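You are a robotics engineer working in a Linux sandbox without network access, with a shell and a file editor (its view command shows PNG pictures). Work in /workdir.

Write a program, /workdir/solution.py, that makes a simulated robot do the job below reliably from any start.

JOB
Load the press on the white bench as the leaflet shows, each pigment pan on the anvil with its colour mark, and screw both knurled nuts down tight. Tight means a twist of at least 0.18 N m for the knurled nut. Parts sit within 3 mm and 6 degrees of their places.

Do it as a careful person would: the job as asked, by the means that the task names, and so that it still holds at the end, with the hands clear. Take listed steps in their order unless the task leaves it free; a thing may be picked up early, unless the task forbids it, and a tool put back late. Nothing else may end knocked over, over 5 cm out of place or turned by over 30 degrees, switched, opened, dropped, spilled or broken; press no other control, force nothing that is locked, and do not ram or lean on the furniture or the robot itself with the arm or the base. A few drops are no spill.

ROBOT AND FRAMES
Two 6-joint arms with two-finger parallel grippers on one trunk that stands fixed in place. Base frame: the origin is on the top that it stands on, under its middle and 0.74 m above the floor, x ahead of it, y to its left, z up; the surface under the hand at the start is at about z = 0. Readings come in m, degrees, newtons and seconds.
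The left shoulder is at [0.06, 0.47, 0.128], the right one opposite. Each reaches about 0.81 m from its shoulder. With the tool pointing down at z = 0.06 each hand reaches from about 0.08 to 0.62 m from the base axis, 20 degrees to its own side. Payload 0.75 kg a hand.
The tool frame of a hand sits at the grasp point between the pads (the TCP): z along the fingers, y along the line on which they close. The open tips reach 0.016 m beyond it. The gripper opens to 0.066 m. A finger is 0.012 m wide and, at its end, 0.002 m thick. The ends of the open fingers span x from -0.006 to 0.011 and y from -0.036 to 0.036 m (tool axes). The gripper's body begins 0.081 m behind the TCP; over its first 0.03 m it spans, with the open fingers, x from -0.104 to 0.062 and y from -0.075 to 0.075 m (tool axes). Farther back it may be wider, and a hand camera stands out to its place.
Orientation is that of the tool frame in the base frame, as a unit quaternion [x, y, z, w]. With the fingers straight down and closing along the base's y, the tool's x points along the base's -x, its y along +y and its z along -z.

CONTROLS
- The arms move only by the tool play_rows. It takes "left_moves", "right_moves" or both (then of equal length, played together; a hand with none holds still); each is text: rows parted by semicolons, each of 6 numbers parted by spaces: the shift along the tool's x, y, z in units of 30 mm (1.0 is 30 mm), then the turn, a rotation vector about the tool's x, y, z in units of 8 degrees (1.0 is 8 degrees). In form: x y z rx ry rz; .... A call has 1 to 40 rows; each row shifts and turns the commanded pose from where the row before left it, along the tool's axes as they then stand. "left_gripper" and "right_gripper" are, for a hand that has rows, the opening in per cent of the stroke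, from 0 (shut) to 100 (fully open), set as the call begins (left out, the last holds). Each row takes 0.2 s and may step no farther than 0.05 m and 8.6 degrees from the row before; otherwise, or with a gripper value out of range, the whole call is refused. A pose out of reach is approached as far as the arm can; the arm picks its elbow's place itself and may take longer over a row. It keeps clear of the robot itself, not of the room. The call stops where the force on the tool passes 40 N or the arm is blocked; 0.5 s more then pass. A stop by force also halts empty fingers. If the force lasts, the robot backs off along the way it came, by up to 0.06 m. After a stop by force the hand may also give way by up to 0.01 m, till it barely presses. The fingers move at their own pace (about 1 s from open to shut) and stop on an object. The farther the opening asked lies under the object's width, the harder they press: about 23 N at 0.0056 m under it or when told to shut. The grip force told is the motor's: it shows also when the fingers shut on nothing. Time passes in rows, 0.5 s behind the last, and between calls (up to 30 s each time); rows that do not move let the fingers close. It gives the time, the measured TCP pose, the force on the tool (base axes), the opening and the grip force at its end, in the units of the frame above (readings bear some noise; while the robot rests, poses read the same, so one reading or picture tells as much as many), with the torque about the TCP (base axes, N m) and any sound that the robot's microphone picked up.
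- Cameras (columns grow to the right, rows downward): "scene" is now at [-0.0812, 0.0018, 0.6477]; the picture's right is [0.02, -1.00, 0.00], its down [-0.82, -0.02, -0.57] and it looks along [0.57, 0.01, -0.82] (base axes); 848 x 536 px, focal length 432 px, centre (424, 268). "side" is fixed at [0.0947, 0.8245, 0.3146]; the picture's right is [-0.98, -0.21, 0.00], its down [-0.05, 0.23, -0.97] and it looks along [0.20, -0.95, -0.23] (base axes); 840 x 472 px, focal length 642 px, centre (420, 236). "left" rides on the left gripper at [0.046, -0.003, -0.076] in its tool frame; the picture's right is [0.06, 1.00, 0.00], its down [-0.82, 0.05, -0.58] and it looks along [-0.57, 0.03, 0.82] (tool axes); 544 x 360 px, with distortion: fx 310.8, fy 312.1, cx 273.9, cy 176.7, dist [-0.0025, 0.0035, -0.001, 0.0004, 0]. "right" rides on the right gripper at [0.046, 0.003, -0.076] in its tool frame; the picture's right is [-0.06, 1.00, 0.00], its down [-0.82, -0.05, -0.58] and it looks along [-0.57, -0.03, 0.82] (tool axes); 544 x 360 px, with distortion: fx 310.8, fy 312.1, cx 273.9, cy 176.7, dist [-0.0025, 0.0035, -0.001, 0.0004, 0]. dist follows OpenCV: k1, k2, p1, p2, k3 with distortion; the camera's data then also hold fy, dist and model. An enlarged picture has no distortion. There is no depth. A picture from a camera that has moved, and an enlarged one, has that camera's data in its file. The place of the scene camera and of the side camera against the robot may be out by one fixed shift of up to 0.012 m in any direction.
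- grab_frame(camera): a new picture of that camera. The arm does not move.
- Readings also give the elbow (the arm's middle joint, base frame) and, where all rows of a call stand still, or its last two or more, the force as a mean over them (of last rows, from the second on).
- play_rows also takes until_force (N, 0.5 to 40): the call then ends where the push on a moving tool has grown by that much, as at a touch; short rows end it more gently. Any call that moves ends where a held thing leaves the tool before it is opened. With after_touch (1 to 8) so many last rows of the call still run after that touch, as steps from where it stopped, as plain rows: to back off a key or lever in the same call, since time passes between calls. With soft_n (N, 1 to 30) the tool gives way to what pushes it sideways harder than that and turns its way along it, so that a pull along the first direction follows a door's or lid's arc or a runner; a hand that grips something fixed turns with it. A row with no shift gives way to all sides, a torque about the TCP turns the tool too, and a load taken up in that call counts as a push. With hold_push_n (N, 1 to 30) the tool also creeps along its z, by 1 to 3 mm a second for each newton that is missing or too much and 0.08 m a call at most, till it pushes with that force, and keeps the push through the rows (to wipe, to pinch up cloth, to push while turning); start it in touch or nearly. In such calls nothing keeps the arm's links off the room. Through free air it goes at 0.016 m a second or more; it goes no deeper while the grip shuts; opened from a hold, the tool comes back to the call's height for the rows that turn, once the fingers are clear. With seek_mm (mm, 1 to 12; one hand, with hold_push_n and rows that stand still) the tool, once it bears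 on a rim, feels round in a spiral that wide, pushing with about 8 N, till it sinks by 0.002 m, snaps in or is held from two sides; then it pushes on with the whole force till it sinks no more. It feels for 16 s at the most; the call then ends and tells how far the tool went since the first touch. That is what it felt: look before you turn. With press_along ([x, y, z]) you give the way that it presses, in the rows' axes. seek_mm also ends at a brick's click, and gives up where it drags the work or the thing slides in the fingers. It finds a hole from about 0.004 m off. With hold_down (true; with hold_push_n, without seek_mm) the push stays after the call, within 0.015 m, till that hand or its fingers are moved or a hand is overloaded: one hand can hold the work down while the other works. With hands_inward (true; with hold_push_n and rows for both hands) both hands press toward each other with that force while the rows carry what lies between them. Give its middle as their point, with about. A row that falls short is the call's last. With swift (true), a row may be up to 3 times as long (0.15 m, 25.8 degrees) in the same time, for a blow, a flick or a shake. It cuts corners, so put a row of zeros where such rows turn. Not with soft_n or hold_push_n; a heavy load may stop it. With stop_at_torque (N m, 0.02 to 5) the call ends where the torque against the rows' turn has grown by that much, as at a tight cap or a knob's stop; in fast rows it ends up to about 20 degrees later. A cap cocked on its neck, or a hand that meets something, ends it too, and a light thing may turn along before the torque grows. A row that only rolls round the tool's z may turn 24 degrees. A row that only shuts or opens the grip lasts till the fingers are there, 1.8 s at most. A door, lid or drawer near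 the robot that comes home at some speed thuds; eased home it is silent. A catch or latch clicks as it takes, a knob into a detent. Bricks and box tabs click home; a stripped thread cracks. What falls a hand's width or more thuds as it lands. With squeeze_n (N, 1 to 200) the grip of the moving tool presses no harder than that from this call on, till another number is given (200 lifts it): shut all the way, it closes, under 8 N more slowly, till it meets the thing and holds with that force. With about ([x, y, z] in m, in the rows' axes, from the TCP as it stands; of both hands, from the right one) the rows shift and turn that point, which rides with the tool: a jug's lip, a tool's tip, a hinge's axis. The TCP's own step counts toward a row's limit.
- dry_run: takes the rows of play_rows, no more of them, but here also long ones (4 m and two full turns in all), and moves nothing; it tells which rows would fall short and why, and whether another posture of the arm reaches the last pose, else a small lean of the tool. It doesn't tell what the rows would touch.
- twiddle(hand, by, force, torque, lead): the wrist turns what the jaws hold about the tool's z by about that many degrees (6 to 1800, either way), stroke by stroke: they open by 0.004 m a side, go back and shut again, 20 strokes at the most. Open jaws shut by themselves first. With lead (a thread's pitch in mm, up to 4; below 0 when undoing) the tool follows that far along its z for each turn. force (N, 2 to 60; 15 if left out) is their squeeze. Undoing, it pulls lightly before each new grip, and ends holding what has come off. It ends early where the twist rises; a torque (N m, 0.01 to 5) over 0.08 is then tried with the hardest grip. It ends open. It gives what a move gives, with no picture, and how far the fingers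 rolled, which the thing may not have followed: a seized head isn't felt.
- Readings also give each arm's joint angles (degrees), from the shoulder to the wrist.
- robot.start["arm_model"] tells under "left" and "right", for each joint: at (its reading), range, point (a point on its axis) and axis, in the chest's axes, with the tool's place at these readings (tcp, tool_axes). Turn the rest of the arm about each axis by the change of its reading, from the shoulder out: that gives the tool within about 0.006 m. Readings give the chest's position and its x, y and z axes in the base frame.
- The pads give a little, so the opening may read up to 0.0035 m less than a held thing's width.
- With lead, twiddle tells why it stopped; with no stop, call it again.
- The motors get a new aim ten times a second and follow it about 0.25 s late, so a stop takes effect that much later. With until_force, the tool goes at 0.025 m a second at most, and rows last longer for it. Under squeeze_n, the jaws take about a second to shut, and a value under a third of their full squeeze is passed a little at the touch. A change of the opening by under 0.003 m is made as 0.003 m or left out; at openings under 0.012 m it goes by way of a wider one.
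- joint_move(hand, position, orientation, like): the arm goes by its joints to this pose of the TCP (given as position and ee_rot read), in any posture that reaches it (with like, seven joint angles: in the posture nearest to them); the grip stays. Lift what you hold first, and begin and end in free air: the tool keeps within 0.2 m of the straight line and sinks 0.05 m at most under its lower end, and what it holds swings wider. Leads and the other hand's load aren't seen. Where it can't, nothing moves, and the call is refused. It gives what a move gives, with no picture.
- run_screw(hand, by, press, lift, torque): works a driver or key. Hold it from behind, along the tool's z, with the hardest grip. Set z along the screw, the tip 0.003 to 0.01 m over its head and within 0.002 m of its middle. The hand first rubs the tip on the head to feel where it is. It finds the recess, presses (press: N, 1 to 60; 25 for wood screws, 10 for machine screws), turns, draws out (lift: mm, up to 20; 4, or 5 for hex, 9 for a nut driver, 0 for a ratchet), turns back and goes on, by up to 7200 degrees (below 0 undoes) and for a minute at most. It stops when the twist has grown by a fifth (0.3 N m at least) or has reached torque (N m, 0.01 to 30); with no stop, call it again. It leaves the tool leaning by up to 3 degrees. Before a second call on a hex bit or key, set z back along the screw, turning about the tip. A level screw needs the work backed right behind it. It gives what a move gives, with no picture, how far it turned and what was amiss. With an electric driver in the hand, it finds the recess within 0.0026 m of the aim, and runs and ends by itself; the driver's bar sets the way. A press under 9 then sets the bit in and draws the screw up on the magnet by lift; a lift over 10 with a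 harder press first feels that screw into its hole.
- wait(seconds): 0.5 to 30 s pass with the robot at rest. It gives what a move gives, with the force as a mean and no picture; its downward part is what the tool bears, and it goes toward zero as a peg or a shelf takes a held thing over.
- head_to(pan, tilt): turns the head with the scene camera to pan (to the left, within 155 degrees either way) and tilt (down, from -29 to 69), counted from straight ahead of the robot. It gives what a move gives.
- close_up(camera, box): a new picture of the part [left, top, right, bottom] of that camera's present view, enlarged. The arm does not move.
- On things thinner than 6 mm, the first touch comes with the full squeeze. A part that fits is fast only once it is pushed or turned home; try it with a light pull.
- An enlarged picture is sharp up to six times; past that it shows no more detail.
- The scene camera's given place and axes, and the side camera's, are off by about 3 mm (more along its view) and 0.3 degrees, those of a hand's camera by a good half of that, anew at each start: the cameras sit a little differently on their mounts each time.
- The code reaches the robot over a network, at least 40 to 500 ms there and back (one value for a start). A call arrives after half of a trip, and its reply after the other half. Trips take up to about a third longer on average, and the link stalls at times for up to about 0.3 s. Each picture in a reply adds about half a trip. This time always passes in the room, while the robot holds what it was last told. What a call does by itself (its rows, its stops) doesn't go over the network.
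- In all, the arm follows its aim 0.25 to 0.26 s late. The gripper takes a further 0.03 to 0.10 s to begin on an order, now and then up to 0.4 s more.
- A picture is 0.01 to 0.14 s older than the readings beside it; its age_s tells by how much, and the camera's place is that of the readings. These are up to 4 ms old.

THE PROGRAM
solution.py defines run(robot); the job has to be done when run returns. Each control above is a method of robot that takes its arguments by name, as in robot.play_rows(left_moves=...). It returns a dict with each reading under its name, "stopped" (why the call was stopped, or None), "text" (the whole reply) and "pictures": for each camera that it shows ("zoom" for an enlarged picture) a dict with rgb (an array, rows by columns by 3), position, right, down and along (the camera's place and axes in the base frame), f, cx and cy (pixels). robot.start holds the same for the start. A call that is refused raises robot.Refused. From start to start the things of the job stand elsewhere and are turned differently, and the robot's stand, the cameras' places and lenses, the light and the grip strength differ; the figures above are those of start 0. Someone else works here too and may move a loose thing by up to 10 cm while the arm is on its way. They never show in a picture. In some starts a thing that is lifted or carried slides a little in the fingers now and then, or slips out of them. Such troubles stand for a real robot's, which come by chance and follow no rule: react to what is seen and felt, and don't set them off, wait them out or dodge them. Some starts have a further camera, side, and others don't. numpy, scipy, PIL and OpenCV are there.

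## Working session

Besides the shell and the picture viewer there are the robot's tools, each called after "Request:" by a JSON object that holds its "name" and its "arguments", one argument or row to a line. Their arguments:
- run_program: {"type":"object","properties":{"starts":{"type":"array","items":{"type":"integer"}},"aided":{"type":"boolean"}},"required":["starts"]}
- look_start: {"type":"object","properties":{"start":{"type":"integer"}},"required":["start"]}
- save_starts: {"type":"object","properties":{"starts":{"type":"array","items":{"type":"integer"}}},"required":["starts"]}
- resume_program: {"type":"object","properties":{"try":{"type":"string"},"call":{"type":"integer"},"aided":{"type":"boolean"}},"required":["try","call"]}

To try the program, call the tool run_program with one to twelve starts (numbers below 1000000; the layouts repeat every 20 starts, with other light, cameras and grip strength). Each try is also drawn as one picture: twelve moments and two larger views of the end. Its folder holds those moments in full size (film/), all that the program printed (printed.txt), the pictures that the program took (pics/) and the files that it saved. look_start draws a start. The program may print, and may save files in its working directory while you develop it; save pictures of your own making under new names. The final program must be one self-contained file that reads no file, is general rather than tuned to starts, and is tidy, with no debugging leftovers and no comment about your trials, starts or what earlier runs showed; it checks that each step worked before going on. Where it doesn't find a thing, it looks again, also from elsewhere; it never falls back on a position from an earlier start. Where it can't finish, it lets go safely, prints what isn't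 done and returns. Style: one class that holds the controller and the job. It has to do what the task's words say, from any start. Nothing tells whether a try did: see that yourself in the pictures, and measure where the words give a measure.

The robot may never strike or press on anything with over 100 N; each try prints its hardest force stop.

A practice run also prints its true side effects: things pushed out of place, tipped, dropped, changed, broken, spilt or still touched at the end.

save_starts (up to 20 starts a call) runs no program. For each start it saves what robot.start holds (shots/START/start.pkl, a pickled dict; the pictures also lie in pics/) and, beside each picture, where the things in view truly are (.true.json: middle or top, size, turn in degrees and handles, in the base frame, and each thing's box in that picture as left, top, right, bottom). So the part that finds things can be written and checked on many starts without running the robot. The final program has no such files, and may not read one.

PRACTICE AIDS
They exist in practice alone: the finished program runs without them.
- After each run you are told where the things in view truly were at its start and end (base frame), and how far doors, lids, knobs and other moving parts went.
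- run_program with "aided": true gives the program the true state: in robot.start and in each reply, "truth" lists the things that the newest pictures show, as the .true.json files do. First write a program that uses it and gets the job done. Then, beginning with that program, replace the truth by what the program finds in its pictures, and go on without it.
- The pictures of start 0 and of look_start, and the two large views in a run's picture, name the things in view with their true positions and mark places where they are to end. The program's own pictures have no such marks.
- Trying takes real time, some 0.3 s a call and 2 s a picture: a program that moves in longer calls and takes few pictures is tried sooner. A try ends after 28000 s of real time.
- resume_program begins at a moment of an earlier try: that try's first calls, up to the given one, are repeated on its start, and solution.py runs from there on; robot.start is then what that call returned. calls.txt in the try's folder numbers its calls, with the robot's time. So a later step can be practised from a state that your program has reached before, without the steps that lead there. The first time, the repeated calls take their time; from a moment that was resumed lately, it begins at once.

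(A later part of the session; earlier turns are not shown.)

```bash
cd /workdir; cat dev/p1_geom.py dev/p2_shapes.py
```

```text
"""Loads the three-pan press. Lengths are in millimetres and poses are 4x4 matrices."""
from functools import cache
from itertools import permutations, product
from math import cos, sin
from types import SimpleNamespace as Record

import cv2
import numpy as np
from scipy.spatial.transform import Rotation

inv = np.linalg.inv
norm = np.linalg.norm


# ---------------------------------------------------------------- poses

def rigid(rotation=None, position=(0, 0, 0)):
    pose = np.eye(4)
    if rotation is not None:
        pose[:3, :3] = rotation
    pose[:3, 3] = position
    return pose


def turned(rotvec):
    return cv2.Rodrigues(np.array(rotvec, float))[0]


def rotvec_of(matrix):
    return Rotation.from_matrix(matrix[:3, :3]).as_rotvec()


def standing(x=0.0, y=0.0, z=0.0, yaw=0.0):
    """Pose of something upright; yaw in radians."""
    return rigid(turned([0, 0, yaw]), (x, y, z))


def nudge(step):
    """Pose of a shift and a rotation vector."""
    return rigid(turned(step[3:]), step[:3])


def step_of(pose):
    return np.r_[pose[:3, 3], rotvec_of(pose)]


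def moved(pose, twist):
    """The pose shifted and turned about its own origin, both in the axes in which it is given."""
    return rigid(turned(twist[3:]) @ pose[:3, :3], pose[:3, 3] + twist[:3])


def twist_between(start, end):
    return np.r_[end[:3, 3] - start[:3, 3], rotvec_of(end[:3, :3] @ start[:3, :3].T)]


def shifted(pose, shift):
    return rigid(pose[:3, :3], pose[:3, 3] + shift)


def raised(pose, height):
    return shifted(pose, (0, 0, height))


def apply(pose, points):
    return np.asarray(points, float) @ pose[:3, :3].T + pose[:3, 3]


def yaw_of(pose):
    return np.arctan2(pose[1, 0], pose[0, 0])


def tilt_of(pose):
    return np.degrees(np.arccos(np.clip(pose[2, 2], -1, 1)))


def wrapped(angle, period=2 * np.pi):
    return (angle + period / 2) % period - period / 2


def spread(shift, depth, tilt, yaw):
    """Covariance of a pose from its standard deviations; the angles are given in degrees."""
    return np.diag(np.r_[shift, shift, depth, np.radians([tilt, tilt, yaw])] ** 2)


# ---------------------------------------------------------------- shapes
# A shape has edges to be matched in pictures and solids that hide things or can be hit.
# An edge sample is a row: point, tangent, outward direction, kind of contrast, weight as a part of
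# the outline, and weight on the near side, where an upper edge only parts two faces of one colour.

ANY, BRIGHT, DARK, TINT = range(4)
ANVILS, POSTS = (-48.0, 0.0, 48.0), (-86.0, 86.0)
BASE_TOP, ANVIL_TOP, SHOULDER_TOP, POST_TOP, MARK_Y = 14.0, 22.0, 48.0, 92.0, -28.0


def samples(points, tangents, outward, kind, weight):
    count = len(points)
    parts = [np.broadcast_to(np.array(a, float), (count, 3)) for a in (points, tangents, outward)]
    return np.hstack(parts + [np.tile(np.r_[kind, np.broadcast_to(weight, 2)], (count, 1))])


def ring(x, z, radius, count, kind=ANY, weight=1.0):
    angle = (np.arange(count) + 0.5) * 2 * np.pi / count
    out = np.c_[np.cos(angle), np.sin(angle), 0 * angle]
    return samples([x, 0, z] + radius * out, np.cross([0, 0, 1], out), out, kind, weight)


def line(start, end, count, outward, kind=ANY, weight=1.0):
    start, end = np.array(start, float), np.array(end, float)
    along = (np.arange(count)[:, None] + 1) / (count + 1)
    return samples(start + along * (end - start), (end - start) / norm(end - start), outward, kind, weight)


def outline(x, y, z, half, counts, kind=ANY, weight=1.0):
    a, b = half
    return np.vstack([line((x - a, y + s * b, z), (x + a, y + s * b, z), counts[0], (0, s, 0), kind, weight)
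                      for s in (-1, 1)]
                     + [line((x + s * a, y - b, z), (x + s * a, y + b, z), counts[1], (s, 0, 0), kind, weight)
                        for s in (-1, 1)])


def solid(x, low, high, size, holes=()):
    """An upright cylinder (size is a radius) or a box (size is two half widths), with bores."""
    return Record(x=x, low=low, high=high, size=size, holes=holes)


def shape(edges, walls, solids, height, radius, round_=True):
    return Record(edges=np.vstack(edges), walls=walls, solids=solids, height=height, radius=radius, round=round_)


def press_shape():
    edges = [outline(0, 0, BASE_TOP - 0.3, (104.8, 35.8), (36, 12), DARK, (1, 0.3)),
             outline(0, 0, 2.3, (104.8, 35.8), (18, 6), DARK, 0.3)]
    walls, solids = [], [solid(0, 2.3, BASE_TOP - 0.3, (104.8, 35.8))]
    for x in ANVILS:
        edges += [ring(x, ANVIL_TOP - 0.3, 12.9, 32, BRIGHT),
                  outline(x, MARK_Y, BASE_TOP, (14.05, 5.1), (8, 4), TINT)]
        solids.append(solid(x, BASE_TOP, ANVIL_TOP - 0.3, 12.9))
    for x in POSTS:
        edges += [ring(x, SHOULDER_TOP - 0.1, 7.95, 16, ANY, 0.6), ring(x, POST_TOP, 2.9, 10, ANY, 0.6)]
        walls += [(x, BASE_TOP + 4, SHOULDER_TOP, 8.0, 7, ANY), (x, SHOULDER_TOP, POST_TOP - 1.5, 3.93, 16, ANY)]
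        solids += [solid(x, BASE_TOP, SHOULDER_TOP - 0.1, 8.0), solid(x, SHOULDER_TOP, POST_TOP - 0.8, 3.93)]
    return shape(edges, walls, solids, POST_TOP, 111.0, False)


def plate_shape():
    edges = [outline(0, 0, 6, (100, 18), (50, 8), TINT, (1, 0.25)), outline(0, 0, 0, (100, 18), (50, 8), TINT, 0.75)]
    edges += [ring(x, 6, 6.8, 24) for x in ANVILS]
    edges += [ring(x, 18, r, 16) for x in POSTS for r in (9.5, 4.6)]
    solids = [solid(0, 0, 6, (100, 18), [(x, 6.8) for x in ANVILS] + [(x, 4.6) for x in POSTS])]
    solids += [solid(x, 6, 18, 9.5, [(x, 4.6)]) for x in POSTS]
    return shape(edges, [(x, 6, 18, 9.5, 2, ANY) for x in POSTS], solids, 18.0, 102.0, False)


def bar_shape():
    edges = [outline(0, 0, 9.9, (99.9, 11.9), (50, 10), ANY, (1, 0.25)), outline(0, 0, 0.2, (100, 12), (50, 10), ANY, 0.75)]
    edges += [ring(x, 9.9, 4.75, 24) for x in POSTS]
    return shape(edges, [], [solid(0, 0.2, 9.9, (100, 12), [(x, 4.75) for x in POSTS])], 10.0, 101.0, False)


SHAPES = {
    "press": press_shape(),
    "pan": shape([ring(0, 4, 12.2, 64, TINT), ring(0, 4, 13.0, 40, BRIGHT, 0.5)], [],
                 [solid(0, 0.5, 4, 13.0)], 4.0, 13.0),
    "collar": shape([ring(0, 21.4, 19, 56), ring(0, 22, 15.45, 36, ANY, 0.5), ring(0, 20.2, 13.6, 48),
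                     ring(0, 0.5, 19, 32, ANY, 0.3), ring(0, 1.8, 13.6, 24, ANY, 0.3)],
                    [(0, 1, 21, 19, 2, ANY)], [solid(0, 1.8, 20.2, 19, [(0, 13.6)])], 22.0, 19.0),
    "tile": shape([ring(0, 6.1, 12.5, 64, ANY, (1, 0)), ring(0, 0.9, 12.5, 64), ring(0, 7, 11.6, 48, ANY, 0.4)], [],
                  [solid(0, 0.9, 6.1, 12.5)], 7.0, 12.5),
    "plunger": shape([ring(0, 7.7, 12.6, 48), ring(0, 0.5, 12.6, 36, ANY, 0.7), ring(0, 33, 4.0, 20),
                      ring(0, 30.2, 6.1, 20, ANY, 0.5)], [(0, 10, 30, 6.0, 10, ANY)],
                     [solid(0, 0.5, 7.7, 12.5), solid(0, 7.7, 30.4, 6.0)], 33.0, 12.5),
    "plate": plate_shape(),
    "bar": bar_shape(),
    "nut": shape([ring(0, 15, 13.5, 56), ring(0, 15, 4.3, 32, DARK), ring(0, 5.5, 14.1, 48, ANY, 0.5)],
                 [(0, 6, 14, 14.1, 2, ANY)], [solid(0, 5.5, 14.2, 14.1, [(0, 4.3)]), solid(0, 0, 5.5, 7.6, [(0, 4.3)])],
                 15.0, 14.4),
}


def joined(body, other, x, z):
    """A shape with another one standing on it."""
    edges = other.edges * np.r_[np.ones(10), 0.6, 0.6] + np.r_[x, 0, z, np.zeros(9)]
    solids = [solid(x + s.x, z + s.low, z + s.high, s.size, [(x + at, r) for at, r in s.holes]) for s in other.solids]
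    return shape([body.edges, edges], body.walls, body.solids + solids, body.height, body.radius, False)


def level_edges(body, eye):
    """The fixed edges of a shape, with the weights that they have from this side."""
    edges = body.edges.copy()
    near = ((eye - edges[:, :3]) * edges[:, 6:9]).sum(1) > 0
    edges[near, 10] = edges[near, 11]
    return edges[edges[:, 10] > 0]


def edges_seen_from(body, eye):
    """The fixed edges of a shape and the outlines of its round walls."""
    edges = [level_edges(body, eye)]
    for x, low, high, radius, count, kind in body.walls:
        towards = np.arctan2(eye[1], eye[0] - x)
        opening = np.arccos(min(1.0, radius / np.hypot(eye[0] - x, eye[1])))
        for angle in (towards - opening, towards + opening):
            out = np.array([np.cos(angle), np.sin(angle), 0])
            edges.append(line([x, 0, low] + radius * out, [x, 0, high] + radius * out, count, out, kind))
    return np.vstack(edges)


def hidden(points, eye, solids, slack):
    """Which points lie behind the solids, these being grown by slack."""
    ray = eye - points
    ray[np.abs(ray) < 1e-9] = 1e-9

    def slab(axis, low, high):
        a, b = (low - points[:, axis]) / ray[:, axis], (high - points[:, axis]) / ray[:, axis]
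        return np.minimum(a, b), np.maximum(a, b)

    def tube(x, radius):
        start = points[:, :2] - (x, 0)
        a, b = (ray[:, :2] ** 2).sum(1), (start * ray[:, :2]).sum(1)
        square = b * b - a * ((start ** 2).sum(1) - radius ** 2)
        root = np.sqrt(np.maximum(square, 0))
        return np.where(square > 0, (-b - root) / a, 9), np.where(square > 0, (root - b) / a, -9)

    result = np.zeros(len(points), bool)
    for part in solids:
        spans = [slab(2, part.low - slack, part.high + slack)]
        if np.isscalar(part.size):
            spans.append(tube(part.x, part.size + slack))
        else:
            a, b = np.add(part.size, slack)
            spans += [slab(0, part.x - a, part.x + a), slab(1, -b, b)]
        enter = np.maximum(np.max([s[0] for s in spans], 0), 0)
        leave = np.minimum(np.min([s[1] for s in spans], 0), 1)
        behind = leave > enter
        for x, radius in part.holes:
            a, b = tube(x, radius - slack)
            behind &= (a > enter) | (b < leave)
        result |= behind
    return result


def distance_to(points, solids):
    """Distance from points to the nearest of the solids; bores count as filled."""
    best = np.full(points.shape[:-1], np.inf)
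    for part in solids:
        x, y = points[..., 0] - part.x, points[..., 1]
        gaps = [np.maximum(part.low - points[..., 2], points[..., 2] - part.high)]
        if np.isscalar(part.size):
            gaps.append(np.hypot(x, y) - part.size)
        else:
            gaps += [np.abs(x) - part.size[0], np.abs(y) - part.size[1]]
        gaps = np.array(gaps)
        best = np.minimum(best, norm(np.maximum(gaps, 0), axis=0) + np.minimum(gaps.max(0), 0))
    return best


# The finger on the side of +y in the tool frame, y counted from its pad.
TIP_NEAR, TIP_FAR, TIP_Z = 8.4, -1.6, 16.3
TIP_MIDDLE = (TIP_NEAR + TIP_FAR) / 2
FINGER_EDGES = (((TIP_NEAR, 0.1, TIP_Z - 0.1), (TIP_FAR, 0.1, TIP_Z + 0.1), 10, (0, -1, 0)),
                ((TIP_FAR, 0.1, TIP_Z + 0.1), (-9.1, 0.1, -30.1), 24, (0, -1, 0)),
                ((TIP_NEAR, 1.5, TIP_Z - 0.1), (14.8, 15.2, -15.1), 24, (1, 1, 1)))
FINGER_HULLS = (((TIP_NEAR, 0, TIP_Z), (TIP_NEAR, 1.5, TIP_Z), (TIP_FAR, 0, TIP_Z), (19.5, 25, -38), (19.5, 0, -38),
                 (-13, 0, -55), (-13, 45, -55), (19.5, 45, -55)),
                ((20, 0, -36), (20, 30, -36), (28, 0, -47), (28, 34, -47), (28, 0, -58), (28, 34, -58),
                 (0, 0, -58), (0, 34, -58)))


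def on_finger(points, side, opening):
    return (np.array(points, float) + (0, opening / 2, 0)) * (1, side, 1)


def fingers_shape(opening):
    edges = [line(on_finger(a, side, opening), on_finger(b, side, opening), count, np.multiply(out, (1, side, 1)), DARK)
             for side in (-1, 1) for a, b, count, out in FINGER_EDGES]
    return shape(edges, [], [], TIP_Z, 40, False)
```

```bash
cd /workdir; cat dev/p3_vision.py dev/p4_hand.py
```

```text
# ---------------------------------------------------------------- pictures

GAMMA = 2.2


def make_view(picture):
    """A picture with its lens, its stated pose and the channels, linear in light, in which edges are sought."""
    rgb = np.asarray(picture["rgb"], np.float32)
    light = 255 * (rgb / 255) ** GAMMA
    r, g, b = cv2.split(light)
    tint = norm(rgb - rgb.mean(2, keepdims=True), axis=2) * 1.5
    channels = cv2.merge([(r + g + b) / 3, (r - b) / 2, (2 * g - r - b) / 3.5, tint])
    level = 255 * (cv2.GaussianBlur(channels[..., 0], (0, 0), 1.5) / 255) ** (1 / GAMMA) + 2
    gain = cv2.merge([8 / np.sqrt(level) / (GAMMA * (level / 255) ** (GAMMA - 1))] * 3 + [8 / np.sqrt(level)])
    axes = np.array([picture["right"], picture["down"], picture["along"]], float).T
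    return Record(rgb=rgb, channels=cv2.GaussianBlur(channels, (0, 0), 0.7), gain=gain, size=np.array(rgb.shape[1::-1]),
                  pose=rigid(Rotation.from_matrix(axes).as_matrix(), np.array(picture["position"]) * 1000),
                  focal=np.array([picture["f"], picture.get("fy", picture["f"])], float),
                  centre=np.array([picture["cx"], picture["cy"]]) - 0.5,
                  lens=np.array(picture.get("dist", np.zeros(5)), float), free=np.ones(rgb.shape[:2], np.uint8))


def project(view, points):
    """Pixels of points in the camera's frame."""
    flat = np.clip(points[..., :2] / np.maximum(points[..., 2:], 1.0), -4, 4)
    x, y = flat[..., :1], flat[..., 1:]
    k1, k2, p1, p2, k3 = view.lens
    r = np.minimum(x * x + y * y, 1.5)
    flat = flat * (1 + r * (k1 + r * (k2 + r * k3))) + np.concatenate(
        [2 * p1 * x * y + p2 * (r + 2 * x * x), p1 * (r + 2 * y * y) + 2 * p2 * x * y], -1)
    return flat * view.focal + view.centre


def lookup(image, pixels):
    """Interpolated values of an image at a table of pixels."""
    pixels = np.asarray(pixels, np.float32)
    return cv2.remap(image, pixels[..., 0], pixels[..., 1], cv2.INTER_LINEAR, borderMode=cv2.BORDER_REPLICATE)


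def in_sight(view, pixels):
    inside = (pixels > 2).all(-1) & (pixels < view.size - 3).all(-1)
    cells = np.clip(np.round(pixels), 0, view.size - 1).astype(int)
    return inside & (view.free[cells[..., 1], cells[..., 0]] > 0)


def mask_fingers(view, tool, opening):
    """Marks the pixels that the fingers cover; tool is their frame as the camera sees it."""
    for side in (-1, 1):
        for hull in FINGER_HULLS:
            pixels = project(view, apply(tool, on_finger(hull, side, opening)))
            cv2.fillConvexPoly(view.free, cv2.convexHull(np.round(pixels).astype(np.int32)), 0)
    rim = int(view.focal[0] * 0.006) + 2
    view.free = cv2.erode(view.free, cv2.getStructuringElement(cv2.MORPH_ELLIPSE, (2 * rim + 1, 2 * rim + 1)))


def shown(body, edges, pose, covers):
    """The edge samples that neither the shape itself nor its covers hide from the camera."""
    keep = ~hidden(edges[:, :3], inv(pose)[:3, 3], body.solids, -0.2)
    for other, other_pose in covers:
        back = inv(other_pose)
        keep &= ~hidden(apply(back @ pose, edges[:, :3]), back[:3, 3], other.solids, 0.6)
    return edges[keep]


def traced(view, body, pose, covers=()):
    """The edge samples of a shape that should show, with their pixels and outward normals."""
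    edges = shown(body, edges_seen_from(body, inv(pose)[:3, 3]), pose, covers)
    points = apply(pose, edges[:, :3])
    pixels = project(view, points)
    keep = (points[:, 2] > 15) & in_sight(view, pixels)
    edges, points, pixels = edges[keep], points[keep], pixels[keep]
    tangent = project(view, points + 0.05 * edges[:, 3:6] @ pose[:3, :3].T) - pixels
    outward = project(view, points + 0.05 * edges[:, 6:9] @ pose[:3, :3].T) - pixels
    normals = np.c_[-tangent[:, 1], tangent[:, 0]] / (norm(tangent, axis=1, keepdims=True) + 1e-9)
    normals *= np.where((normals * outward).sum(1, keepdims=True) < 0, -1, 1)
    return Record(points=edges[:, :3], pixels=pixels, normals=normals, kinds=edges[:, 9].astype(int),
                  weights=edges[:, 10], depth=float(np.median(points[:, 2])) if len(points) else 1.0)


def contrast(change, kind):
    """Strength of an edge of the given kind from the channels' change in the outward direction."""
    if kind == ANY:
        return norm(change[..., :3], axis=-1)
    return np.maximum({BRIGHT: -change[..., 0], DARK: change[..., 0], TINT: -change[..., 3]}[kind], 0)


def edge_candidates(view, trace, reach):
    """Offsets and strengths of the four best edges along each sample's normal."""
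    offsets = np.arange(-reach - 1, reach + 1.01, 0.5)
    across = trace.normals[:, ::-1] * (-1, 1)
    ray = trace.pixels[:, None] + offsets[:, None] * trace.normals[:, None]
    profile = sum(lookup(view.channels, ray + k * across[:, None]) for k in (-1.5, 0, 1.5)) / 3
    change, offsets = profile[:, 2:] - profile[:, :-2], offsets[1:-1]
    strength, weighted = np.zeros((2,) + change.shape[:2])
    gain = lookup(view.gain, ray[:, 1:-1])
    for kind in set(trace.kinds):
        rows = trace.kinds == kind
        strength[rows], weighted[rows] = contrast(change[rows], kind), contrast(change[rows] * gain[rows], kind)
    before, middle, after = strength[:, :-2], strength[:, 1:-1], strength[:, 2:]
    peak = (middle >= before) & (middle > after) & in_sight(view, ray[:, 2:-2])
    place = offsets[1:-1] + 0.25 * (before - after) / np.minimum(before - 2 * middle + after, -1e-6)
    middle = np.where(peak, weighted[:, 1:-1], 0)
    best = np.argsort(-middle, axis=1)[:, :4]
    return np.take_along_axis(place, best, 1), np.take_along_axis(middle, best, 1)


def refine(view, body, start, prior, covariance, covers=(), blur=1.5):
    """Fits a shape to the edges, held loosely to the prior pose; a seventh unknown lets all edges lie a bit outward."""
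    pose, information, score, seen = start, np.zeros((6, 6)), 0.0, 0
    stiffness = np.pad(inv(covariance), (0, 1))
    width = None
    for _ in range(12):
        trace = traced(view, body, pose, covers)
        seen = trace.weights.sum()
        if seen < 10:
            return Record(pose=pose, information=np.zeros((6, 6)), score=0.0, seen=seen, surprise=0.0)
        scale = view.focal[0] / trace.depth
        finest = np.hypot(0.8, 0.09 * scale)
        last = width is not None and width <= 1.02 * finest
        width = max(finest, blur * scale if width is None else width * 0.62)
        offsets, strengths = edge_candidates(view, trace, np.ceil(2.5 * width + 1))
        presence = strengths ** 2 / (strengths ** 2 + 2.7 ** 2)
        points = apply(pose, trace.points)
        pull = trace.normals * view.focal / points[:, 2:]
        pull = np.c_[pull, -(pull * points[:, :2]).sum(1) / points[:, 2]] @ pose[:3, :3]
        jacobian = np.c_[pull, np.cross(trace.points, pull), np.ones(len(pull))]
        noise = np.hypot(0.12, 0.035 * scale) * np.sqrt(max(1.0, seen / 25)) * max(1.0, width / 1.5)
        stiffness[6, 6] = np.hypot(0.3, 0.04 * scale) ** -2
        step, away = np.zeros(7), np.r_[step_of(inv(prior) @ pose), 0]
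        for _ in range(4):
            misses = offsets - (jacobian @ step)[:, None]
            votes = presence * np.sqrt(strengths / (strengths + 12)) * np.exp(-0.5 * (misses / width) ** 2)
            votes *= (trace.weights * np.sqrt(votes.max(1)) / (votes.sum(1) + 0.03))[:, None]
            normal = jacobian.T @ (jacobian * votes.sum(1)[:, None]) / noise ** 2
            step += np.linalg.solve(normal + stiffness,
                                    jacobian.T @ (votes * misses).sum(1) / noise ** 2 - stiffness @ (away + step))
        information = normal[:6, :6] - np.outer(normal[6, :6], normal[6, :6]) / (normal[6, 6] + stiffness[6, 6])
        pose = pose @ nudge(step[:6])
        support = presence * (strengths / (strengths + 12)) ** 0.15 * np.exp(-0.5 * (misses / width) ** 2)
        score = trace.weights @ support.max(1) / seen
        if last:
            break
    away = step_of(inv(prior) @ pose)
    return Record(pose=pose, information=information, score=score, seen=seen, surprise=away @ stiffness[:6, :6] @ away)


def search(view, body, pose, radius, turns, count, covers=()):
    """The best supported poses of a shape that is slid and turned in its own plane, with their support."""
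    cell = (1.0 if body.round else 1.6) * (1.0 if radius < 60 else 1.4)
    half, rim = int(radius / cell) + 1, int(body.radius / cell) + 2
    steps = np.arange(-half - rim, half + rim + 1) * cell
    grid = np.stack(np.meshgrid(steps, steps, [0.0]), -1)[:, :, 0]
    blur = 0.5 * cell * view.focal[0] / max(norm(pose[:3, 3]), 60)
    smooth, gains = cv2.GaussianBlur(view.channels, (0, 0), blur), 1 / cv2.GaussianBlur(1 / view.gain, (0, 0), 2 * blur)

    @cache
    def slopes(level):
        points = apply(pose, grid + (0, 0, level))
        pixels = project(view, points)
        flat, visible = lookup(smooth, pixels), in_sight(view, pixels) & (points[..., 2] > 15)
        gain = lookup(gains, pixels) * visible[..., None]
        return [cv2.Sobel(flat, -1, *axis, scale=0.125) * gain for axis in ((1, 0), (0, 1))]

    @cache
    def support(level, kind, sector):
        (gx, gy), a, b = slopes(level), cos(sector * np.pi / 12), sin(sector * np.pi / 12)
        strength = np.maximum(contrast(a * gx + b * gy, kind) - 0.7 * contrast(a * gy - b * gx, ANY), 0)
        return strength / (strength + 6)

    edges = shown(body, level_edges(body, inv(pose)[:3, 3]), pose, covers)
    edges = edges[::max(1, len(edges) // 110)]
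    best, best_turn = np.zeros((2, 2 * half + 1, 2 * half + 1), np.float32)
    for turn in turns:
        cells = np.round(apply(standing(yaw=turn), edges[:, :3])[:, :2] / cell).astype(int) + rim
        sectors = np.round((np.arctan2(edges[:, 7], edges[:, 6]) + turn) * 12 / np.pi).astype(int)
        votes = np.zeros_like(best)
        for (x, y), sector, (level, kind, weight) in zip(cells, sectors, edges[:, (2, 9, 10)].tolist()):
            layer = support(round(level), int(kind), sector % (12 if kind == ANY else 24))
            votes += weight * layer[y:y + len(votes), x:x + len(votes)]
        votes = cv2.GaussianBlur(votes, (0, 0), 0.7) - 0.6 * cv2.GaussianBlur(votes, (0, 0), 4)
        best_turn[votes > best] = turn
        best = np.maximum(best, votes)
    peaks = np.argwhere((best >= cv2.dilate(best, np.ones((7, 7)))) & (best > 0))
    peaks = sorted(peaks, key=lambda p: -best[p[0], p[1]])[:count]
    return [(best[y, x], pose @ standing((x - half) * cell, (y - half) * cell, 0, best_turn[y, x])) for y, x in peaks]


def fit(view, body, pose, covariance, covers=()):
    """Pose of a shape in the camera's frame, given a guess and its covariance."""
    sigma = np.sqrt(np.diag(covariance))
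    starts = []
    if not body.solids:
        starts = [(0, pose @ standing(x * sigma[0], y * sigma[1])) for x, y in ((-1.5, 0), (1.5, 0), (0, 1.5), (0, -1.5))]
    elif sigma[:2].max() > 0.8:
        turns = (0,) if body.round or sigma[5] < 0.01 else np.linspace(-2, 2, 7) * sigma[5]
        for rise in (0,) if sigma[2] < 2.0 else (-1.5, 0, 1.5):
            starts += search(view, body, pose @ standing(z=rise * sigma[2]), 3.5 * sigma[:2].max() + 2, turns, 2, covers)
    starts = [pose] + [start for _, start in sorted(starts, key=lambda item: -item[0])[:4]]
    fits = [refine(view, body, start, pose, covariance, covers, 1.0 if body.round else 1.5) for start in starts]
    best = max(fits, key=lambda f: f.score * f.seen ** 0.5 * np.exp(-f.surprise / 120))
    again = refine(view, body, best.pose, pose, covariance, covers, 0.5)
    return again if again.score > 0.97 * best.score else best


def doubt(view, body, pose):
    """Covariance of what blur, glare and the coarse shape add to a fitted pose."""
    distance = norm(pose[:3, 3]) + 1
    blur = 0.3 * distance / view.focal[0] + 0.02
    share = blur / min(body.radius, 40)
    ray = np.r_[pose[:3, 3] @ pose[:3, :3], 0, 0, 0]
    return spread(0.6 * blur, 0.6 * blur, (200 if body.round else 50) * share, 30 * share) + np.outer(ray, ray) * (0.7 * share) ** 2


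def colour_at(view, pose, points):
    """Median colour of some points of a shape, and how much their brightness varies."""
    rgb = lookup(view.rgb, project(view, apply(pose, points))[None])[0]
    low, middle, high = np.percentile(rgb.sum(1), (10, 50, 90))
    return np.median(rgb, 0), (high - low) / (middle + 30)


def hue_of(colour):
    r, g, b = colour
    return np.arctan2(np.sqrt(3) * (g - b), 2 * r - g - b)


def shades(colour, mottle):
    """The descriptions that suit a colour, which is given as a share of the bench's white."""
    strong, plain = colour.max() > 1.45 * colour.min() + 0.04, mottle < 0.33
    suits = {"tinted": strong and plain, "brass": strong and not plain and colour[2] < 0.5 * colour[1],
             "light": not strong and plain and colour.mean() > 0.3, "dark": not strong and colour.mean() < 0.36}
    return [name for name in suits if suits[name]]


# ---------------------------------------------------------------- the arm and the hand

FULL_OPENING = 66.0
EASY_BEND, LEAST_BEND = 36.0, 25.0
LIFT = np.array([0.3, 1, 1, -2])
UP, DOWN = np.sign(LIFT), -np.sign(LIFT)


def arm_links(model, chest):
    shoulder, elbow, wrist = np.array(model["point"])[[1, 3, 5]] * 1000
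    return Record(shoulder=shoulder + chest, upper=norm(elbow - shoulder), fore=norm(wrist - elbow),
                  hand=norm(np.array(model["tcp"]) * 1000 - wrist))


def wrist_from_shoulder(links, tool):
    return tool[:3, 3] - links.hand * tool[:3, 2] - links.shoulder


def posture(links, tool):
    """Bend of the elbow, pitch and roll of the wrist in degrees; the bend is 0 beyond reach."""
    ray = wrist_from_shoulder(links, tool)
    bend = np.arccos(np.clip((ray @ ray - links.upper ** 2 - links.fore ** 2) / (2 * links.upper * links.fore), -1, 1))
    dip = np.arctan2(links.upper * sin(bend), links.fore + links.upper * cos(bend))
    forearm = turned(np.array([-ray[1], ray[0], 0]) / norm(ray[:2]) * dip) @ ray / norm(ray)
    x, y, z = forearm @ tool[:3, :3]
    return np.degrees([bend, np.arctan2(np.hypot(x, y), z), np.arctan2(-y, -x)])


def within_reach(links, tool, bend):
    """The pose, drawn towards the shoulder as far as is needed to keep the elbow bent."""
    ray = wrist_from_shoulder(links, tool)
    longest = links.upper ** 2 + links.fore ** 2 + 2 * links.upper * links.fore * cos(np.radians(bend))
    excess = max(0.0, 1 - np.sqrt(max(longest - ray[2] ** 2, 1.0)) / norm(ray[:2]))
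    return shifted(tool, -excess * ray * (1, 1, 0))


def joint_angles(links, tool):
    """The angles of base, shoulder, elbow and wrist in degrees, counted leftward and upward."""
    ray, bend = wrist_from_shoulder(links, tool), np.radians(posture(links, tool)[0])
    shoulder = np.arctan2(ray[2], norm(ray[:2])) + np.arctan2(links.fore * sin(bend), links.upper + links.fore * cos(bend))
    pitch = np.arctan2(tool[2, 2], tool[:2, 2] @ ray[:2] / norm(ray[:2]))
    return np.degrees([np.arctan2(ray[1], ray[0]), shoulder, -bend, pitch - shoulder + bend])


def swing(links, tool, turns):
    """The pose after these four joints have turned by so many degrees."""
    base, shoulder = np.radians(joint_angles(links, tool)[:2])
    across = np.array([sin(base), -cos(base), 0])
    elbow = links.upper * np.array([cos(shoulder) * cos(base), cos(shoulder) * sin(base), sin(shoulder)])
    joints = ((0, np.array([0, 0, 1])), (0, across), (elbow, across), (wrist_from_shoulder(links, tool), across))
    for (point, axis), turn in reversed(list(zip(joints, np.radians(turns)))):
        centre = links.shoulder + point
        tool = rigid(turned(turn * axis), centre) @ shifted(tool, -centre)
    return tool


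def led(links, tool, ways, lift=0.0):
    """The command for a pose, or for a lift above it, that leads the joints against friction on their ways."""
    reach = norm(tool[:2, 3] - links.shoulder[:2])
    ahead, back = np.array([(0.2, 0.0055 * max(reach - 230, 0), 0.5, 0.0), (-0.15, -0.45, -0.2, -0.2)])
    lead = (ahead + back) / 2 + ways * (ahead - back) / 2
    return swing(links, tool, lead + np.degrees(lift / (reach + 260)) * LIFT)


def bearing(links, position):
    return np.arctan2(position[1] - links.shoulder[1], position[0] - links.shoulder[0])


def swivel(links, tool):
    """How far the hand is turned about the vertical from the arm's own direction."""
    return wrapped(np.arctan2(-tool[0, 1], tool[1, 1]) - bearing(links, tool[:3, 3]))


def swung(links, start, end, stride):
    """Poses from start to end that keep a held thing upright and do not wind the wrist up."""
    swivels = np.array([swivel(links, start), swivel(links, end)])
    headings = swivels + [bearing(links, start[:3, 3]), bearing(links, end[:3, 3])]
    first, last = (standing(yaw=-yaw) @ rigid(pose[:3, :3]) for yaw, pose in zip(headings, (start, end)))
    lean = rotvec_of(inv(first) @ last)
    count = int(max(norm(end[:3, 3] - start[:3, 3]) / stride,
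                    (abs(headings[1] - headings[0]) + norm(lean)) / np.radians(7))) + 1
    poses = []
    for share in np.arange(1, count + 1) / count:
        position = start[:3, 3] + share * (end[:3, 3] - start[:3, 3])
        yaw = bearing(links, position) + np.interp(share, (0, 1), swivels)
        poses.append(standing(*position, yaw) @ first @ rigid(turned(share * lean)))
    return poses


def straight(start, end, stride):
    twist = twist_between(start, end)
    count = int(max(norm(twist[:3]) / stride, norm(twist[3:]) / np.radians(7.5))) + 1
    return [moved(start, twist * k / count) for k in range(1, count + 1)]


def holding(height, lean):
    """Pose of the tool in the frame of a part whose axis meets the finger ends at that height."""
    turn = turned([0, -np.radians(lean), 0]) @ np.diag([-1.0, 1, -1])
    return rigid(turn, (0, 0, height)) @ rigid(None, (-TIP_MIDDLE - np.clip(lean / 12, -2, 2), 0, -TIP_Z))


@cache
def hand_points(opening):
    """Points on those sides of the fingers, rail, camera and bracket that can meet something."""
    points = []
    for z in np.arange(TIP_Z, -66, -4.0):
        half, thick = (np.interp(-z, (-TIP_Z, 20, 36, 47, 66), sizes)
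                       for sizes in ((5, 12.5, 17, 25, 26), (1.5, 17.5, 25, 34, 38)))
        xs, ys = np.linspace(-half, half, int(half / 3) + 2), np.linspace(0, thick, int(thick / 6) + 2)
        rim = [(x, y) for x in xs for y in ys if abs(x) == half or y in (0, thick)]
        points += [on_finger((TIP_MIDDLE + x, y, z), side, opening) for x, y in rim for side in (-1, 1)]
    for low, high, half, z in ((-26, 30, 75, -68), (34, 62, 14, -64), (-108, -30, 24, -95)):
        points += [(x, y, z) for x in np.linspace(low, high, (high - low) // 7 + 1)
                   for y in np.linspace(-half, half, half // 4 + 1)]
    return np.array(points)
```

```bash
cd /workdir; sed -n 1,420p dev/p5_class.py
```

```text
# ---------------------------------------------------------------- the job

def part(name, width, grip, foot, entry, release, seat, slack, shade, face):
    """Heights: of the finger ends on the part, then of its foot as supplied, on entering, when let go and seated."""
    return Record(name=name, width=width, grip=grip, foot=foot, entry=entry, release=release, seat=seat,
                  slack=slack, shade=shade, face=face)


def disc(z, radii):
    return np.vstack([ring(0, z, radius, 12)[:, :3] for radius in radii])


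def strip(z):
    return np.array([(x, y, z) for x in (-66, -30, -20, 20, 30, 66) for y in (-7, 0, 7)])


PARTS = {
    "press": part("press", 72, 0, 0, 0, 0, 0, 0, "dark", strip(BASE_TOP) + (0, 25, 0)),
    "plate": part("guide plate", 36, 1.0, 13, 92, 48, 48, 0.5, "tinted", strip(6)),
    "bar": part("pressure bar", 24, 2.0, 13, 92, 66, 66, 0.5, "light", strip(10)),
    "collar": part("collar", 38, 13.0, 4, 26, 14, 14, 0.7, "light", disc(22, (17,))),
    "pan": part("pan", 26, 1.0, 13, 22, 22, 22, 0.5, "tinted", disc(4, (3, 6, 9))),
    "plunger": part("plunger", 12, 13.0, 4, 36, 33, 33, 0.6, "brass", disc(8, (0, 5, 9))),
    "tile": part("tile", 25, 3.8, 10, 36, 33, 26, 0.7, "light", disc(7, (3, 6, 9))),
    "nut": part("knurled nut", 28.5, 5.0, 4, 92, 84, 84, 0.45, "dark", disc(15, (7, 9, 11))),
}
STEPS = ([(kind, x) for kind in ("pan", "collar", "tile", "plunger") for x in ANVILS]
         + [("plate", 0.0), ("bar", 0.0)] + [(kind, x) for x in POSTS for kind in ("nut", "tighten")]
         + [("tighten", POSTS[0])])
SURVEY_STRIPS = ((60, 500), (-220, 240), (-520, -80))
TRUNK = shape([ring(0, 0, 1, 1)], [], [solid(0, 0, 60, 60), solid(0, 0, 700, 35)], 700, 60)
SPARE_OPENING = 11.0
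NUT_SEAT, PITCH, TIGHT = 76.0, 1.25, 0.38


class Setback(Exception):
    """A step did not work out."""


class Lost(Setback):
    """A thing is not where it was."""

    def __init__(self, thing):
        super().__init__(f"the {thing.part.name} is not in sight")
        self.thing = thing


class PressLoader:
    """Keeps one joint estimate of the hands, cameras and things, and works through the leaflet with it."""

    def __init__(self, robot):
        self.robot = robot
        self.frames, self.covariance = [], np.zeros((0, 0))
        self.things, self.press, self.marks, self.steps = [], None, {}, list(STEPS)
        self.shapes, self.wound = dict(SHAPES), dict.fromkeys(POSTS, 0.0)
        self.arms = [self.new_arm(name) for name in ("left", "right")]
        picture = robot.start["pictures"]["scene"]
        stated = make_view(picture).pose
        self.head = self.new_frame(stated, None, spread(7, 7, 0.35, 0.35), reading=stated)
        self.bench = None

    def new_arm(self, name):
        start = self.robot.start
        reading = self.reading(start, name)
        arm = self.new_frame(reading, None, spread(5, 5, 2.5, 2.5), name=name, reading=reading, command=reading,
                             looked=reading, bias=np.zeros(6), opening=start[name + "_grip_width"] * 1000,
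                             links=arm_links(start["arm_model"][name], np.array(start["chest position"]) * 1000),
                             held=None, parked=False, rising=False)
        mount = inv(reading) @ make_view(start["pictures"][name]).pose
        arm.camera = self.new_frame(mount, arm, spread(2, 2, 0.3, 0.3))
        return arm

    # ------------------------------------------------------------ the estimate

    def new_frame(self, pose, parent, covariance, **more):
        frame = Record(pose=pose, parent=parent, cells=slice(len(self.covariance), len(self.covariance) + 6), **more)
        self.frames.append(frame)
        self.covariance = np.pad(self.covariance, (0, 6))
        self.loosen(frame, covariance)
        return frame

    def loosen(self, frame, covariance):
        self.covariance[frame.cells, frame.cells] += covariance

    def attach(self, frame, parent, pose, covariance):
        """Makes a frame ride on a parent from now on; the covariance is given in the frame's own axes."""
        frame.parent, frame.pose = parent, pose
        self.covariance[frame.cells], self.covariance[:, frame.cells] = 0, 0
        axes = np.kron(np.eye(2), pose[:3, :3])
        self.loosen(frame, axes @ covariance @ axes.T)

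    def where(self, frame):
        return np.eye(4) if frame is None else self.where(frame.parent) @ frame.pose

    def relation(self, camera, frame):
        """The frame as the camera should see it, with that pose's derivative and covariance."""
        pose = self.where(frame)
        slope = np.zeros((6, len(self.covariance)))
        for link, sign in ((frame, 1), (camera, -1)):
            while link is not None:
                axes = pose[:3, :3].T @ self.where(link.parent)[:3, :3]
                lever = (inv(pose) @ self.where(link))[:3, 3]
                slope[:, link.cells] += sign * np.block([[axes, np.cross(lever, axes.T).T], [0 * axes, axes]])
                link = link.parent
        return inv(self.where(camera)) @ pose, slope, slope @ self.covariance @ slope.T

    def covers(self, camera, thing):
        """The other things that may hide some of this one, as the camera sees them."""
        back = inv(self.where(camera))
        centre = (back @ self.where(thing))[:3, 3]
        found = []
        for other in self.things:
            pose = back @ self.where(other)
            apart = norm(np.cross(pose[:3, 3], centre)) / norm(centre)
            if other is not thing and apart < other.body.radius + other.body.height + thing.body.radius + 20:
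                found.append((other.body, pose))
        return found

    def observe(self, camera, view, frame, body, covers=(), least=0.4):
        """Matches a shape in a picture; a good match corrects the whole estimate."""
        guess, slope, covariance = self.relation(camera, frame)
        covariance += doubt(view, body, guess)
        found = fit(view, body, guess, covariance, covers)
        if found.score < least or found.seen < 20 or found.surprise > 50:
            return False
        gain = self.covariance @ slope.T @ inv(covariance)
        change = gain @ step_of(inv(guess) @ found.pose)
        self.covariance -= gain @ (covariance - inv(inv(covariance) + found.information)) @ gain.T
        self.covariance = (self.covariance + self.covariance.T) / 2
        for each in self.frames:
            each.pose = moved(each.pose, change[each.cells])
        return True

    def sees(self, camera, view, thing):
        seen = self.observe(camera, view, thing, thing.body, self.covers(camera, thing))
        thing.confirmed |= seen
        return seen

    @staticmethod
    def follow(frame, reading):
        """Carries a frame along with its reading, whose error is taken to stay as it was."""
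        frame.pose = rigid(frame.pose[:3, :3] @ frame.reading[:3, :3].T @ reading[:3, :3],
                           frame.pose[:3, 3] + reading[:3, 3] - frame.reading[:3, 3])
        frame.reading = reading

    # ------------------------------------------------------------ moving

    @staticmethod
    def reading(reply, name):
        return rigid(Rotation.from_quat(reply[name + "_ee_rot"]).as_matrix(), np.array(reply[name + "_position"]) * 1000)

    def note(self, reply):
        for arm in self.arms:
            self.follow(arm, self.reading(reply, arm.name))
            arm.opening = reply[arm.name + "_grip_width"] * 1000
            arm.twist = -np.dot(reply[arm.name + "_ft_torque"], arm.reading[:3, 2])
        return reply

    @staticmethod
    def as_read(arm, pose):
        """What the arm would read with its hand truly at that pose."""
        return rigid(arm.reading[:3, :3] @ arm.pose[:3, :3].T @ pose[:3, :3],
                     pose[:3, 3] + arm.reading[:3, 3] - arm.pose[:3, 3])

    def play(self, arm, commands, opening=None, **options):
        """Plays commanded poses as rows; tells whether all of them ran."""
        poses = [arm.command]
        for command in commands:
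            poses += straight(poses[-1], command, 45)
        rows = [step_of(inv(a) @ b) / np.repeat([30, np.radians(8)], 3) for a, b in zip(poses, poses[1:])]
        if opening is not None:
            options[arm.name + "_gripper"] = float(np.clip(100 * opening / FULL_OPENING, 0, 100))
        arm.parked = False
        for first in range(0, len(rows), 40):
            options[arm.name + "_moves"] = ";".join(" ".join(f"{v:.5f}" for v in row) for row in rows[first:first + 40])
            reply = self.note(self.robot.play_rows(**options))
            if reply["stopped"] or any("out of reach" in key for key in reply):
                arm.command, arm.bias = arm.reading, np.zeros(6)
                return False
        arm.command = poses[-1]
        return True

    def move(self, arm, poses, opening=None, **options):
        """Takes the hand through true poses; tells whether it got through."""
        return self.play(arm, self.commands_for(arm, poses + poses[-1:]), opening, **options)

    def commands_for(self, arm, poses):
        commands, last = [], arm.pose
        for pose in poses:
            climb = pose[2, 3] - last[2, 3]
            if abs(climb) > 0.9 and (climb > 0) != arm.rising:
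                arm.rising = climb > 0
                commands.append(led(arm.links, self.aim(arm, last), UP if arm.rising else DOWN))
            commands.append(led(arm.links, self.aim(arm, pose), UP if arm.rising else DOWN))
            last = pose
        return commands

    def aim(self, arm, pose):
        return moved(within_reach(arm.links, self.as_read(arm, pose), LEAST_BEND), arm.bias)

    def approach(self, arm, goal, lift=12.0):
        """Comes to a pose from above, so that the joints' friction acts alike each time."""
        height = arm.pose[2, 3] - goal[2, 3]
        poses = [raised(goal, h) for h in np.arange(height, lift + 5, -12)]
        if norm(arm.pose[:2, 3] - goal[:2, 3]) > 6:
            top = raised(arm.pose, max(0, lift - height))
            poses = [top] + straight(top, raised(goal, max(height, lift)), 15) + poses
        commands, aim = self.commands_for(arm, poses), self.aim(arm, goal)
        commands += [led(arm.links, aim, UP, lift)] * 2
        commands += [led(arm.links, aim, DOWN, share * lift) for share in (0.95, 0.65, 0.4, 0.2, 0.08, 0, 0)]
        arm.rising = False
        self.play(arm, commands)

    def set_grip(self, arm, opening):
        self.play(arm, [arm.command] * 3, opening)

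    def comfortable(self, arm, pose):
        read = self.as_read(arm, pose)
        return shifted(pose, (within_reach(arm.links, read, EASY_BEND - 3) - read)[:3, 3])

    def route(self, arm, goal):
        """Up, across and down, high enough to clear the press where it lies near the way."""
        start, floor = arm.pose, 70.0
        hang = TIP_Z + (arm.held.part.grip + 3 if arm.held else 0)
        if self.press is None:
            floor = 150.0
        else:
            way = np.linspace(start[:3, 3], goal[:3, 3], 30) * (1, 1, 0)
            nearest = distance_to(apply(inv(self.press.pose), way), self.press.body.solids).min()
            if nearest < (125 if arm.held and not arm.held.body.round else 90):
                floor = POST_TOP + (28 if ("bar", 0.0) in self.steps else 40)
        level = max(start[2, 3], goal[2, 3], floor + hang)
        first, last = raised(start, level - start[2, 3]), raised(goal, level - goal[2, 3])
        stride = 22 if arm.held else 35
        poses = (straight(start, first, 15) + [first] + swung(arm.links, first, last, stride) + [last]
                 + straight(last, goal, 15))
        return [self.comfortable(arm, pose) for pose in poses]

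    def travel(self, arm, goal, opening=None):
        for _ in range(4):
            arm.command, arm.bias = moved(arm.command, -0.3 * arm.bias), np.zeros(6)
            arrived = self.move(arm, self.route(arm, goal), opening)
            self.check_hold(arm)
            if arrived:
                return
        raise Setback(f"the {arm.name} arm is stopped on its way")

    def park(self, arm):
        if not arm.parked:
            side = np.sign(arm.links.shoulder[1])
            grip = inv(arm.held.pose) if arm.held else holding(0, 0)
            self.travel(arm, standing(260, 390 * side, 225, -0.38 * side) @ grip)
            arm.parked = True

    def park_others(self, arm):
        for other in self.arms:
            if other is not arm:
                self.park(other)

    @staticmethod
    def miss(arm, goal):
        """What the finger ends lack to their goal, as a twist."""
        tip = rigid(None, (TIP_MIDDLE, 0, TIP_Z))
        return twist_between(arm.pose @ tip, goal @ tip)

    def correct(self, arm, goal, gains):
        arm.bias += gains * twist_between(arm.pose, goal)
        arm.bias = np.clip(arm.bias, *np.outer((-1, 1), (15, 15, 15, 0.08, 0.08, 0.08)))

    def settle(self, arm, goal, sideways, upward, yaw=2.0, tries=10):
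        """Approaches a pose again and again, each time allowing for the last miss."""
        stuck = 0
        for attempt in range(tries):
            self.approach(arm, goal)
            self.check_hold(arm)
            miss = self.miss(arm, goal)
            worst = max(norm(miss[:2]) / sideways, abs(miss[2]) / upward,
                        np.degrees(norm(miss[3:5])) / 1.2, np.degrees(abs(miss[5])) / yaw)
            if worst < 1 + 0.15 * max(0, attempt - 4):
                return
            stuck = stuck + 1 if miss[2] < -max(upward, 1.5) else 0
            if stuck > 2:
                raise Setback(f"the {arm.name} hand is held up")
            self.correct(arm, goal, max(0.9 - 0.25 * attempt, 0.35))
        if worst > 2.5:
            raise Setback(f"the {arm.name} hand does not come to its place")

    def lower(self, arm, goal, stride=3.0):
        """Goes down to a pose in short steps until it is there or held up; gives the height that is left."""
        level = height = -self.miss(arm, goal)[2]
        while height > 0.4 and height - level < (2.5 if height < 1.5 else 6):
            self.correct(arm, raised(goal, height), 0.4 * np.array([1, 1, 0, 1, 1, 1]))
            step = min(stride, max(height, 1.0))
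            level -= step
            if not self.move(arm, [raised(goal, level + step / 2), raised(goal, level)]):
                return -self.miss(arm, goal)[2]
            height = -self.miss(arm, goal)[2]
        return height

    def rise(self, arm, height, opening=None):
        top = raised(arm.pose, height)
        self.move(arm, [self.comfortable(arm, pose) for pose in straight(arm.pose, top, 8)], opening)

    # ------------------------------------------------------------ looking

    def enlarged(self, name, wide, camera, points):
        """A close-up of the part of the present view that holds these points."""
        pixels = project(wide, apply(inv(self.where(camera)), points))
        low, high = np.clip(pixels.min(0), 0, wide.size - 40), np.clip(pixels.max(0), 40, wide.size)
        box = [int(v) for v in np.r_[low, np.maximum(high, low + 40)]]
        return make_view(self.robot.close_up(camera=name, box=box)["pictures"]["zoom"])

    def photograph(self, arm, points=None):
        """A picture from the hand; the arm's error may have changed since the last by how far it has gone."""
        if points is None:
            view = arm.wide = make_view(self.robot.grab_frame(camera=arm.name)["pictures"][arm.name])
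        else:
            view = self.enlarged(arm.name, arm.wide, arm.camera, points)
        gone = twist_between(arm.looked, arm.reading)
        way, turn = norm(gone[:3]), np.degrees(norm(gone[3:]))
        shift, tilt = min(0.12 + 0.012 * way + 0.025 * turn, 3), min(0.04 + 0.003 * way + 0.008 * turn, 0.9)
        self.loosen(arm, spread(shift, 0.7 * shift, tilt, 0.7 * tilt))
        arm.looked = arm.reading
        return view

    def hand_view(self, arm, points=None):
        view = self.photograph(arm, points)
        mask_fingers(view, inv(arm.camera.pose), arm.opening)
        return view

    def find_fingers(self, arm):
        """Finds how the camera sits on the hand, from the fingers against different backgrounds."""
        start, matches = arm.pose, 0
        for turn in (0, 40, -40, 80, -80):
            if turn:
                self.travel(arm, standing(*start[:3, 3], np.radians(turn)) @ rigid(start[:3, :3]))
            matches += self.observe(arm.camera, self.photograph(arm), arm, fingers_shape(arm.opening), least=0.5)
            if matches == 2:
                return
        if not matches:
            raise Setback(f"the {arm.name} camera does not show its fingers")

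    def close_view(self, arm, thing):
        """An enlarged picture of a round thing, or else a whole one."""
        if not thing.body.round:
            return self.hand_view(arm)
        reach = thing.body.radius + 7
        box = [(x, y, z) for x in (-reach, reach) for y in (-reach, reach) for z in (0, thing.body.height)]
        return self.hand_view(arm, apply(self.where(thing), box))

    def look(self, arm, thing):
        """Measures a thing and the things around it from the hand's camera."""
        view = self.hand_view(arm)
        if not self.sees(arm.camera, view, thing):
            self.loosen(thing, spread(6, 2, 0, 3))
            if not self.sees(arm.camera, view, thing) and not self.sees(arm.camera, self.close_view(arm, thing), thing):
                raise Lost(thing)
        self.look_around(arm, view, thing)
        return view

    def look_around(self, arm, view, thing):
        eye = self.where(arm.camera)[:3, 3]
        for other in sorted(self.things, key=lambda t: norm(self.where(t)[:3, 3] - eye))[:8]:
            if other is not thing and other is not arm.held:
                self.sees(arm.camera, view, other)

    def look_closely(self, arm, thing):
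        if not self.sees(arm.camera, self.close_view(arm, thing), thing):
            self.look(arm, thing)

    def measure_held(self, arm):
        """Measures how the thing sits in the fingers, in which it may have slid."""
        view = self.close_view(arm, arm.held)
        for shift, turn in ((0.5, 1.0), (3, 8)):
            self.loosen(arm.held, np.diag(np.r_[shift, 0.05, shift, np.radians([0.2, turn, 0.1])] ** 2))
            if self.sees(arm.camera, view, arm.held):
                return
        raise Setback(f"the {arm.held.part.name} cannot be made out in the fingers")

    def check_hold(self, arm):
        thing = arm.held
        if thing and not thing.part.width - 4.5 < arm.opening < thing.part.width + 2.5:
            self.let_go(arm)
            raise Lost(thing)

    def sightings(self, camera, view, kind):
        """Everything in a picture that looks like a part of this kind, as its score, pose and colour."""
        body, expected, eye = self.shapes[kind], PARTS[kind], self.where(camera)
        ray = eye[:3, :3] @ np.r_[(view.size / 2 - view.centre) / view.focal, 1]
        middle = eye[:3, 3] - ray * eye[2, 3] / ray[2]
        turns = (0,) if body.round else np.radians(np.arange(0, 360 if kind == "press" else 180, 2.5))
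        white = np.percentile(view.rgb.reshape(-1, 3), 85, axis=0)
        found = []
        for _, pose in search(view, body, inv(eye) @ standing(middle[0], middle[1], expected.foot), 290, turns,
                              7 if body.round else 2):
            for _ in range(2):
                match = refine(view, body, pose, pose, spread(3, 5, 1, 3))
                pose = match.pose
            colour, mottle = colour_at(view, pose, expected.face)
            whole = match.seen / shown(body, level_edges(body, inv(pose)[:3, 3]), pose, ())[:, 10].sum()
            suits = body is not SHAPES[kind] or expected.shade in shades(colour / white, mottle)
            if match.score > 0.45 and whole > 0.7 and suits:
                ray = (eye @ pose)[:3, 3] - eye[:3, 3]
                place = eye[:3, 3] + ray * (expected.foot - eye[2, 3]) / ray[2]
                found.append(Record(score=match.score * min(whole, 1), pose=standing(*place, yaw_of(eye @ pose)),
                                    colour=colour / white, view=view, camera=camera))
        return found

    def viewpoints(self):
        """Sets of pictures of the bench: first from the head, then from each hand."""
        for arm in self.arms:
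            self.park(arm)
        for pan, tilt in ((0, 58), (8, 63)):
            self.note(self.robot.head_to(pan=pan, tilt=tilt))
            wide = make_view(self.robot.grab_frame(camera="scene")["pictures"]["scene"])
            self.follow(self.head, wide.pose)
            self.bench = Record(view=wide, eye=self.head.pose)
            yield [(self.head, self.enlarged("scene", wide, self.head, [(x, y, 10) for x in (90, 520) for y in ys]))
```

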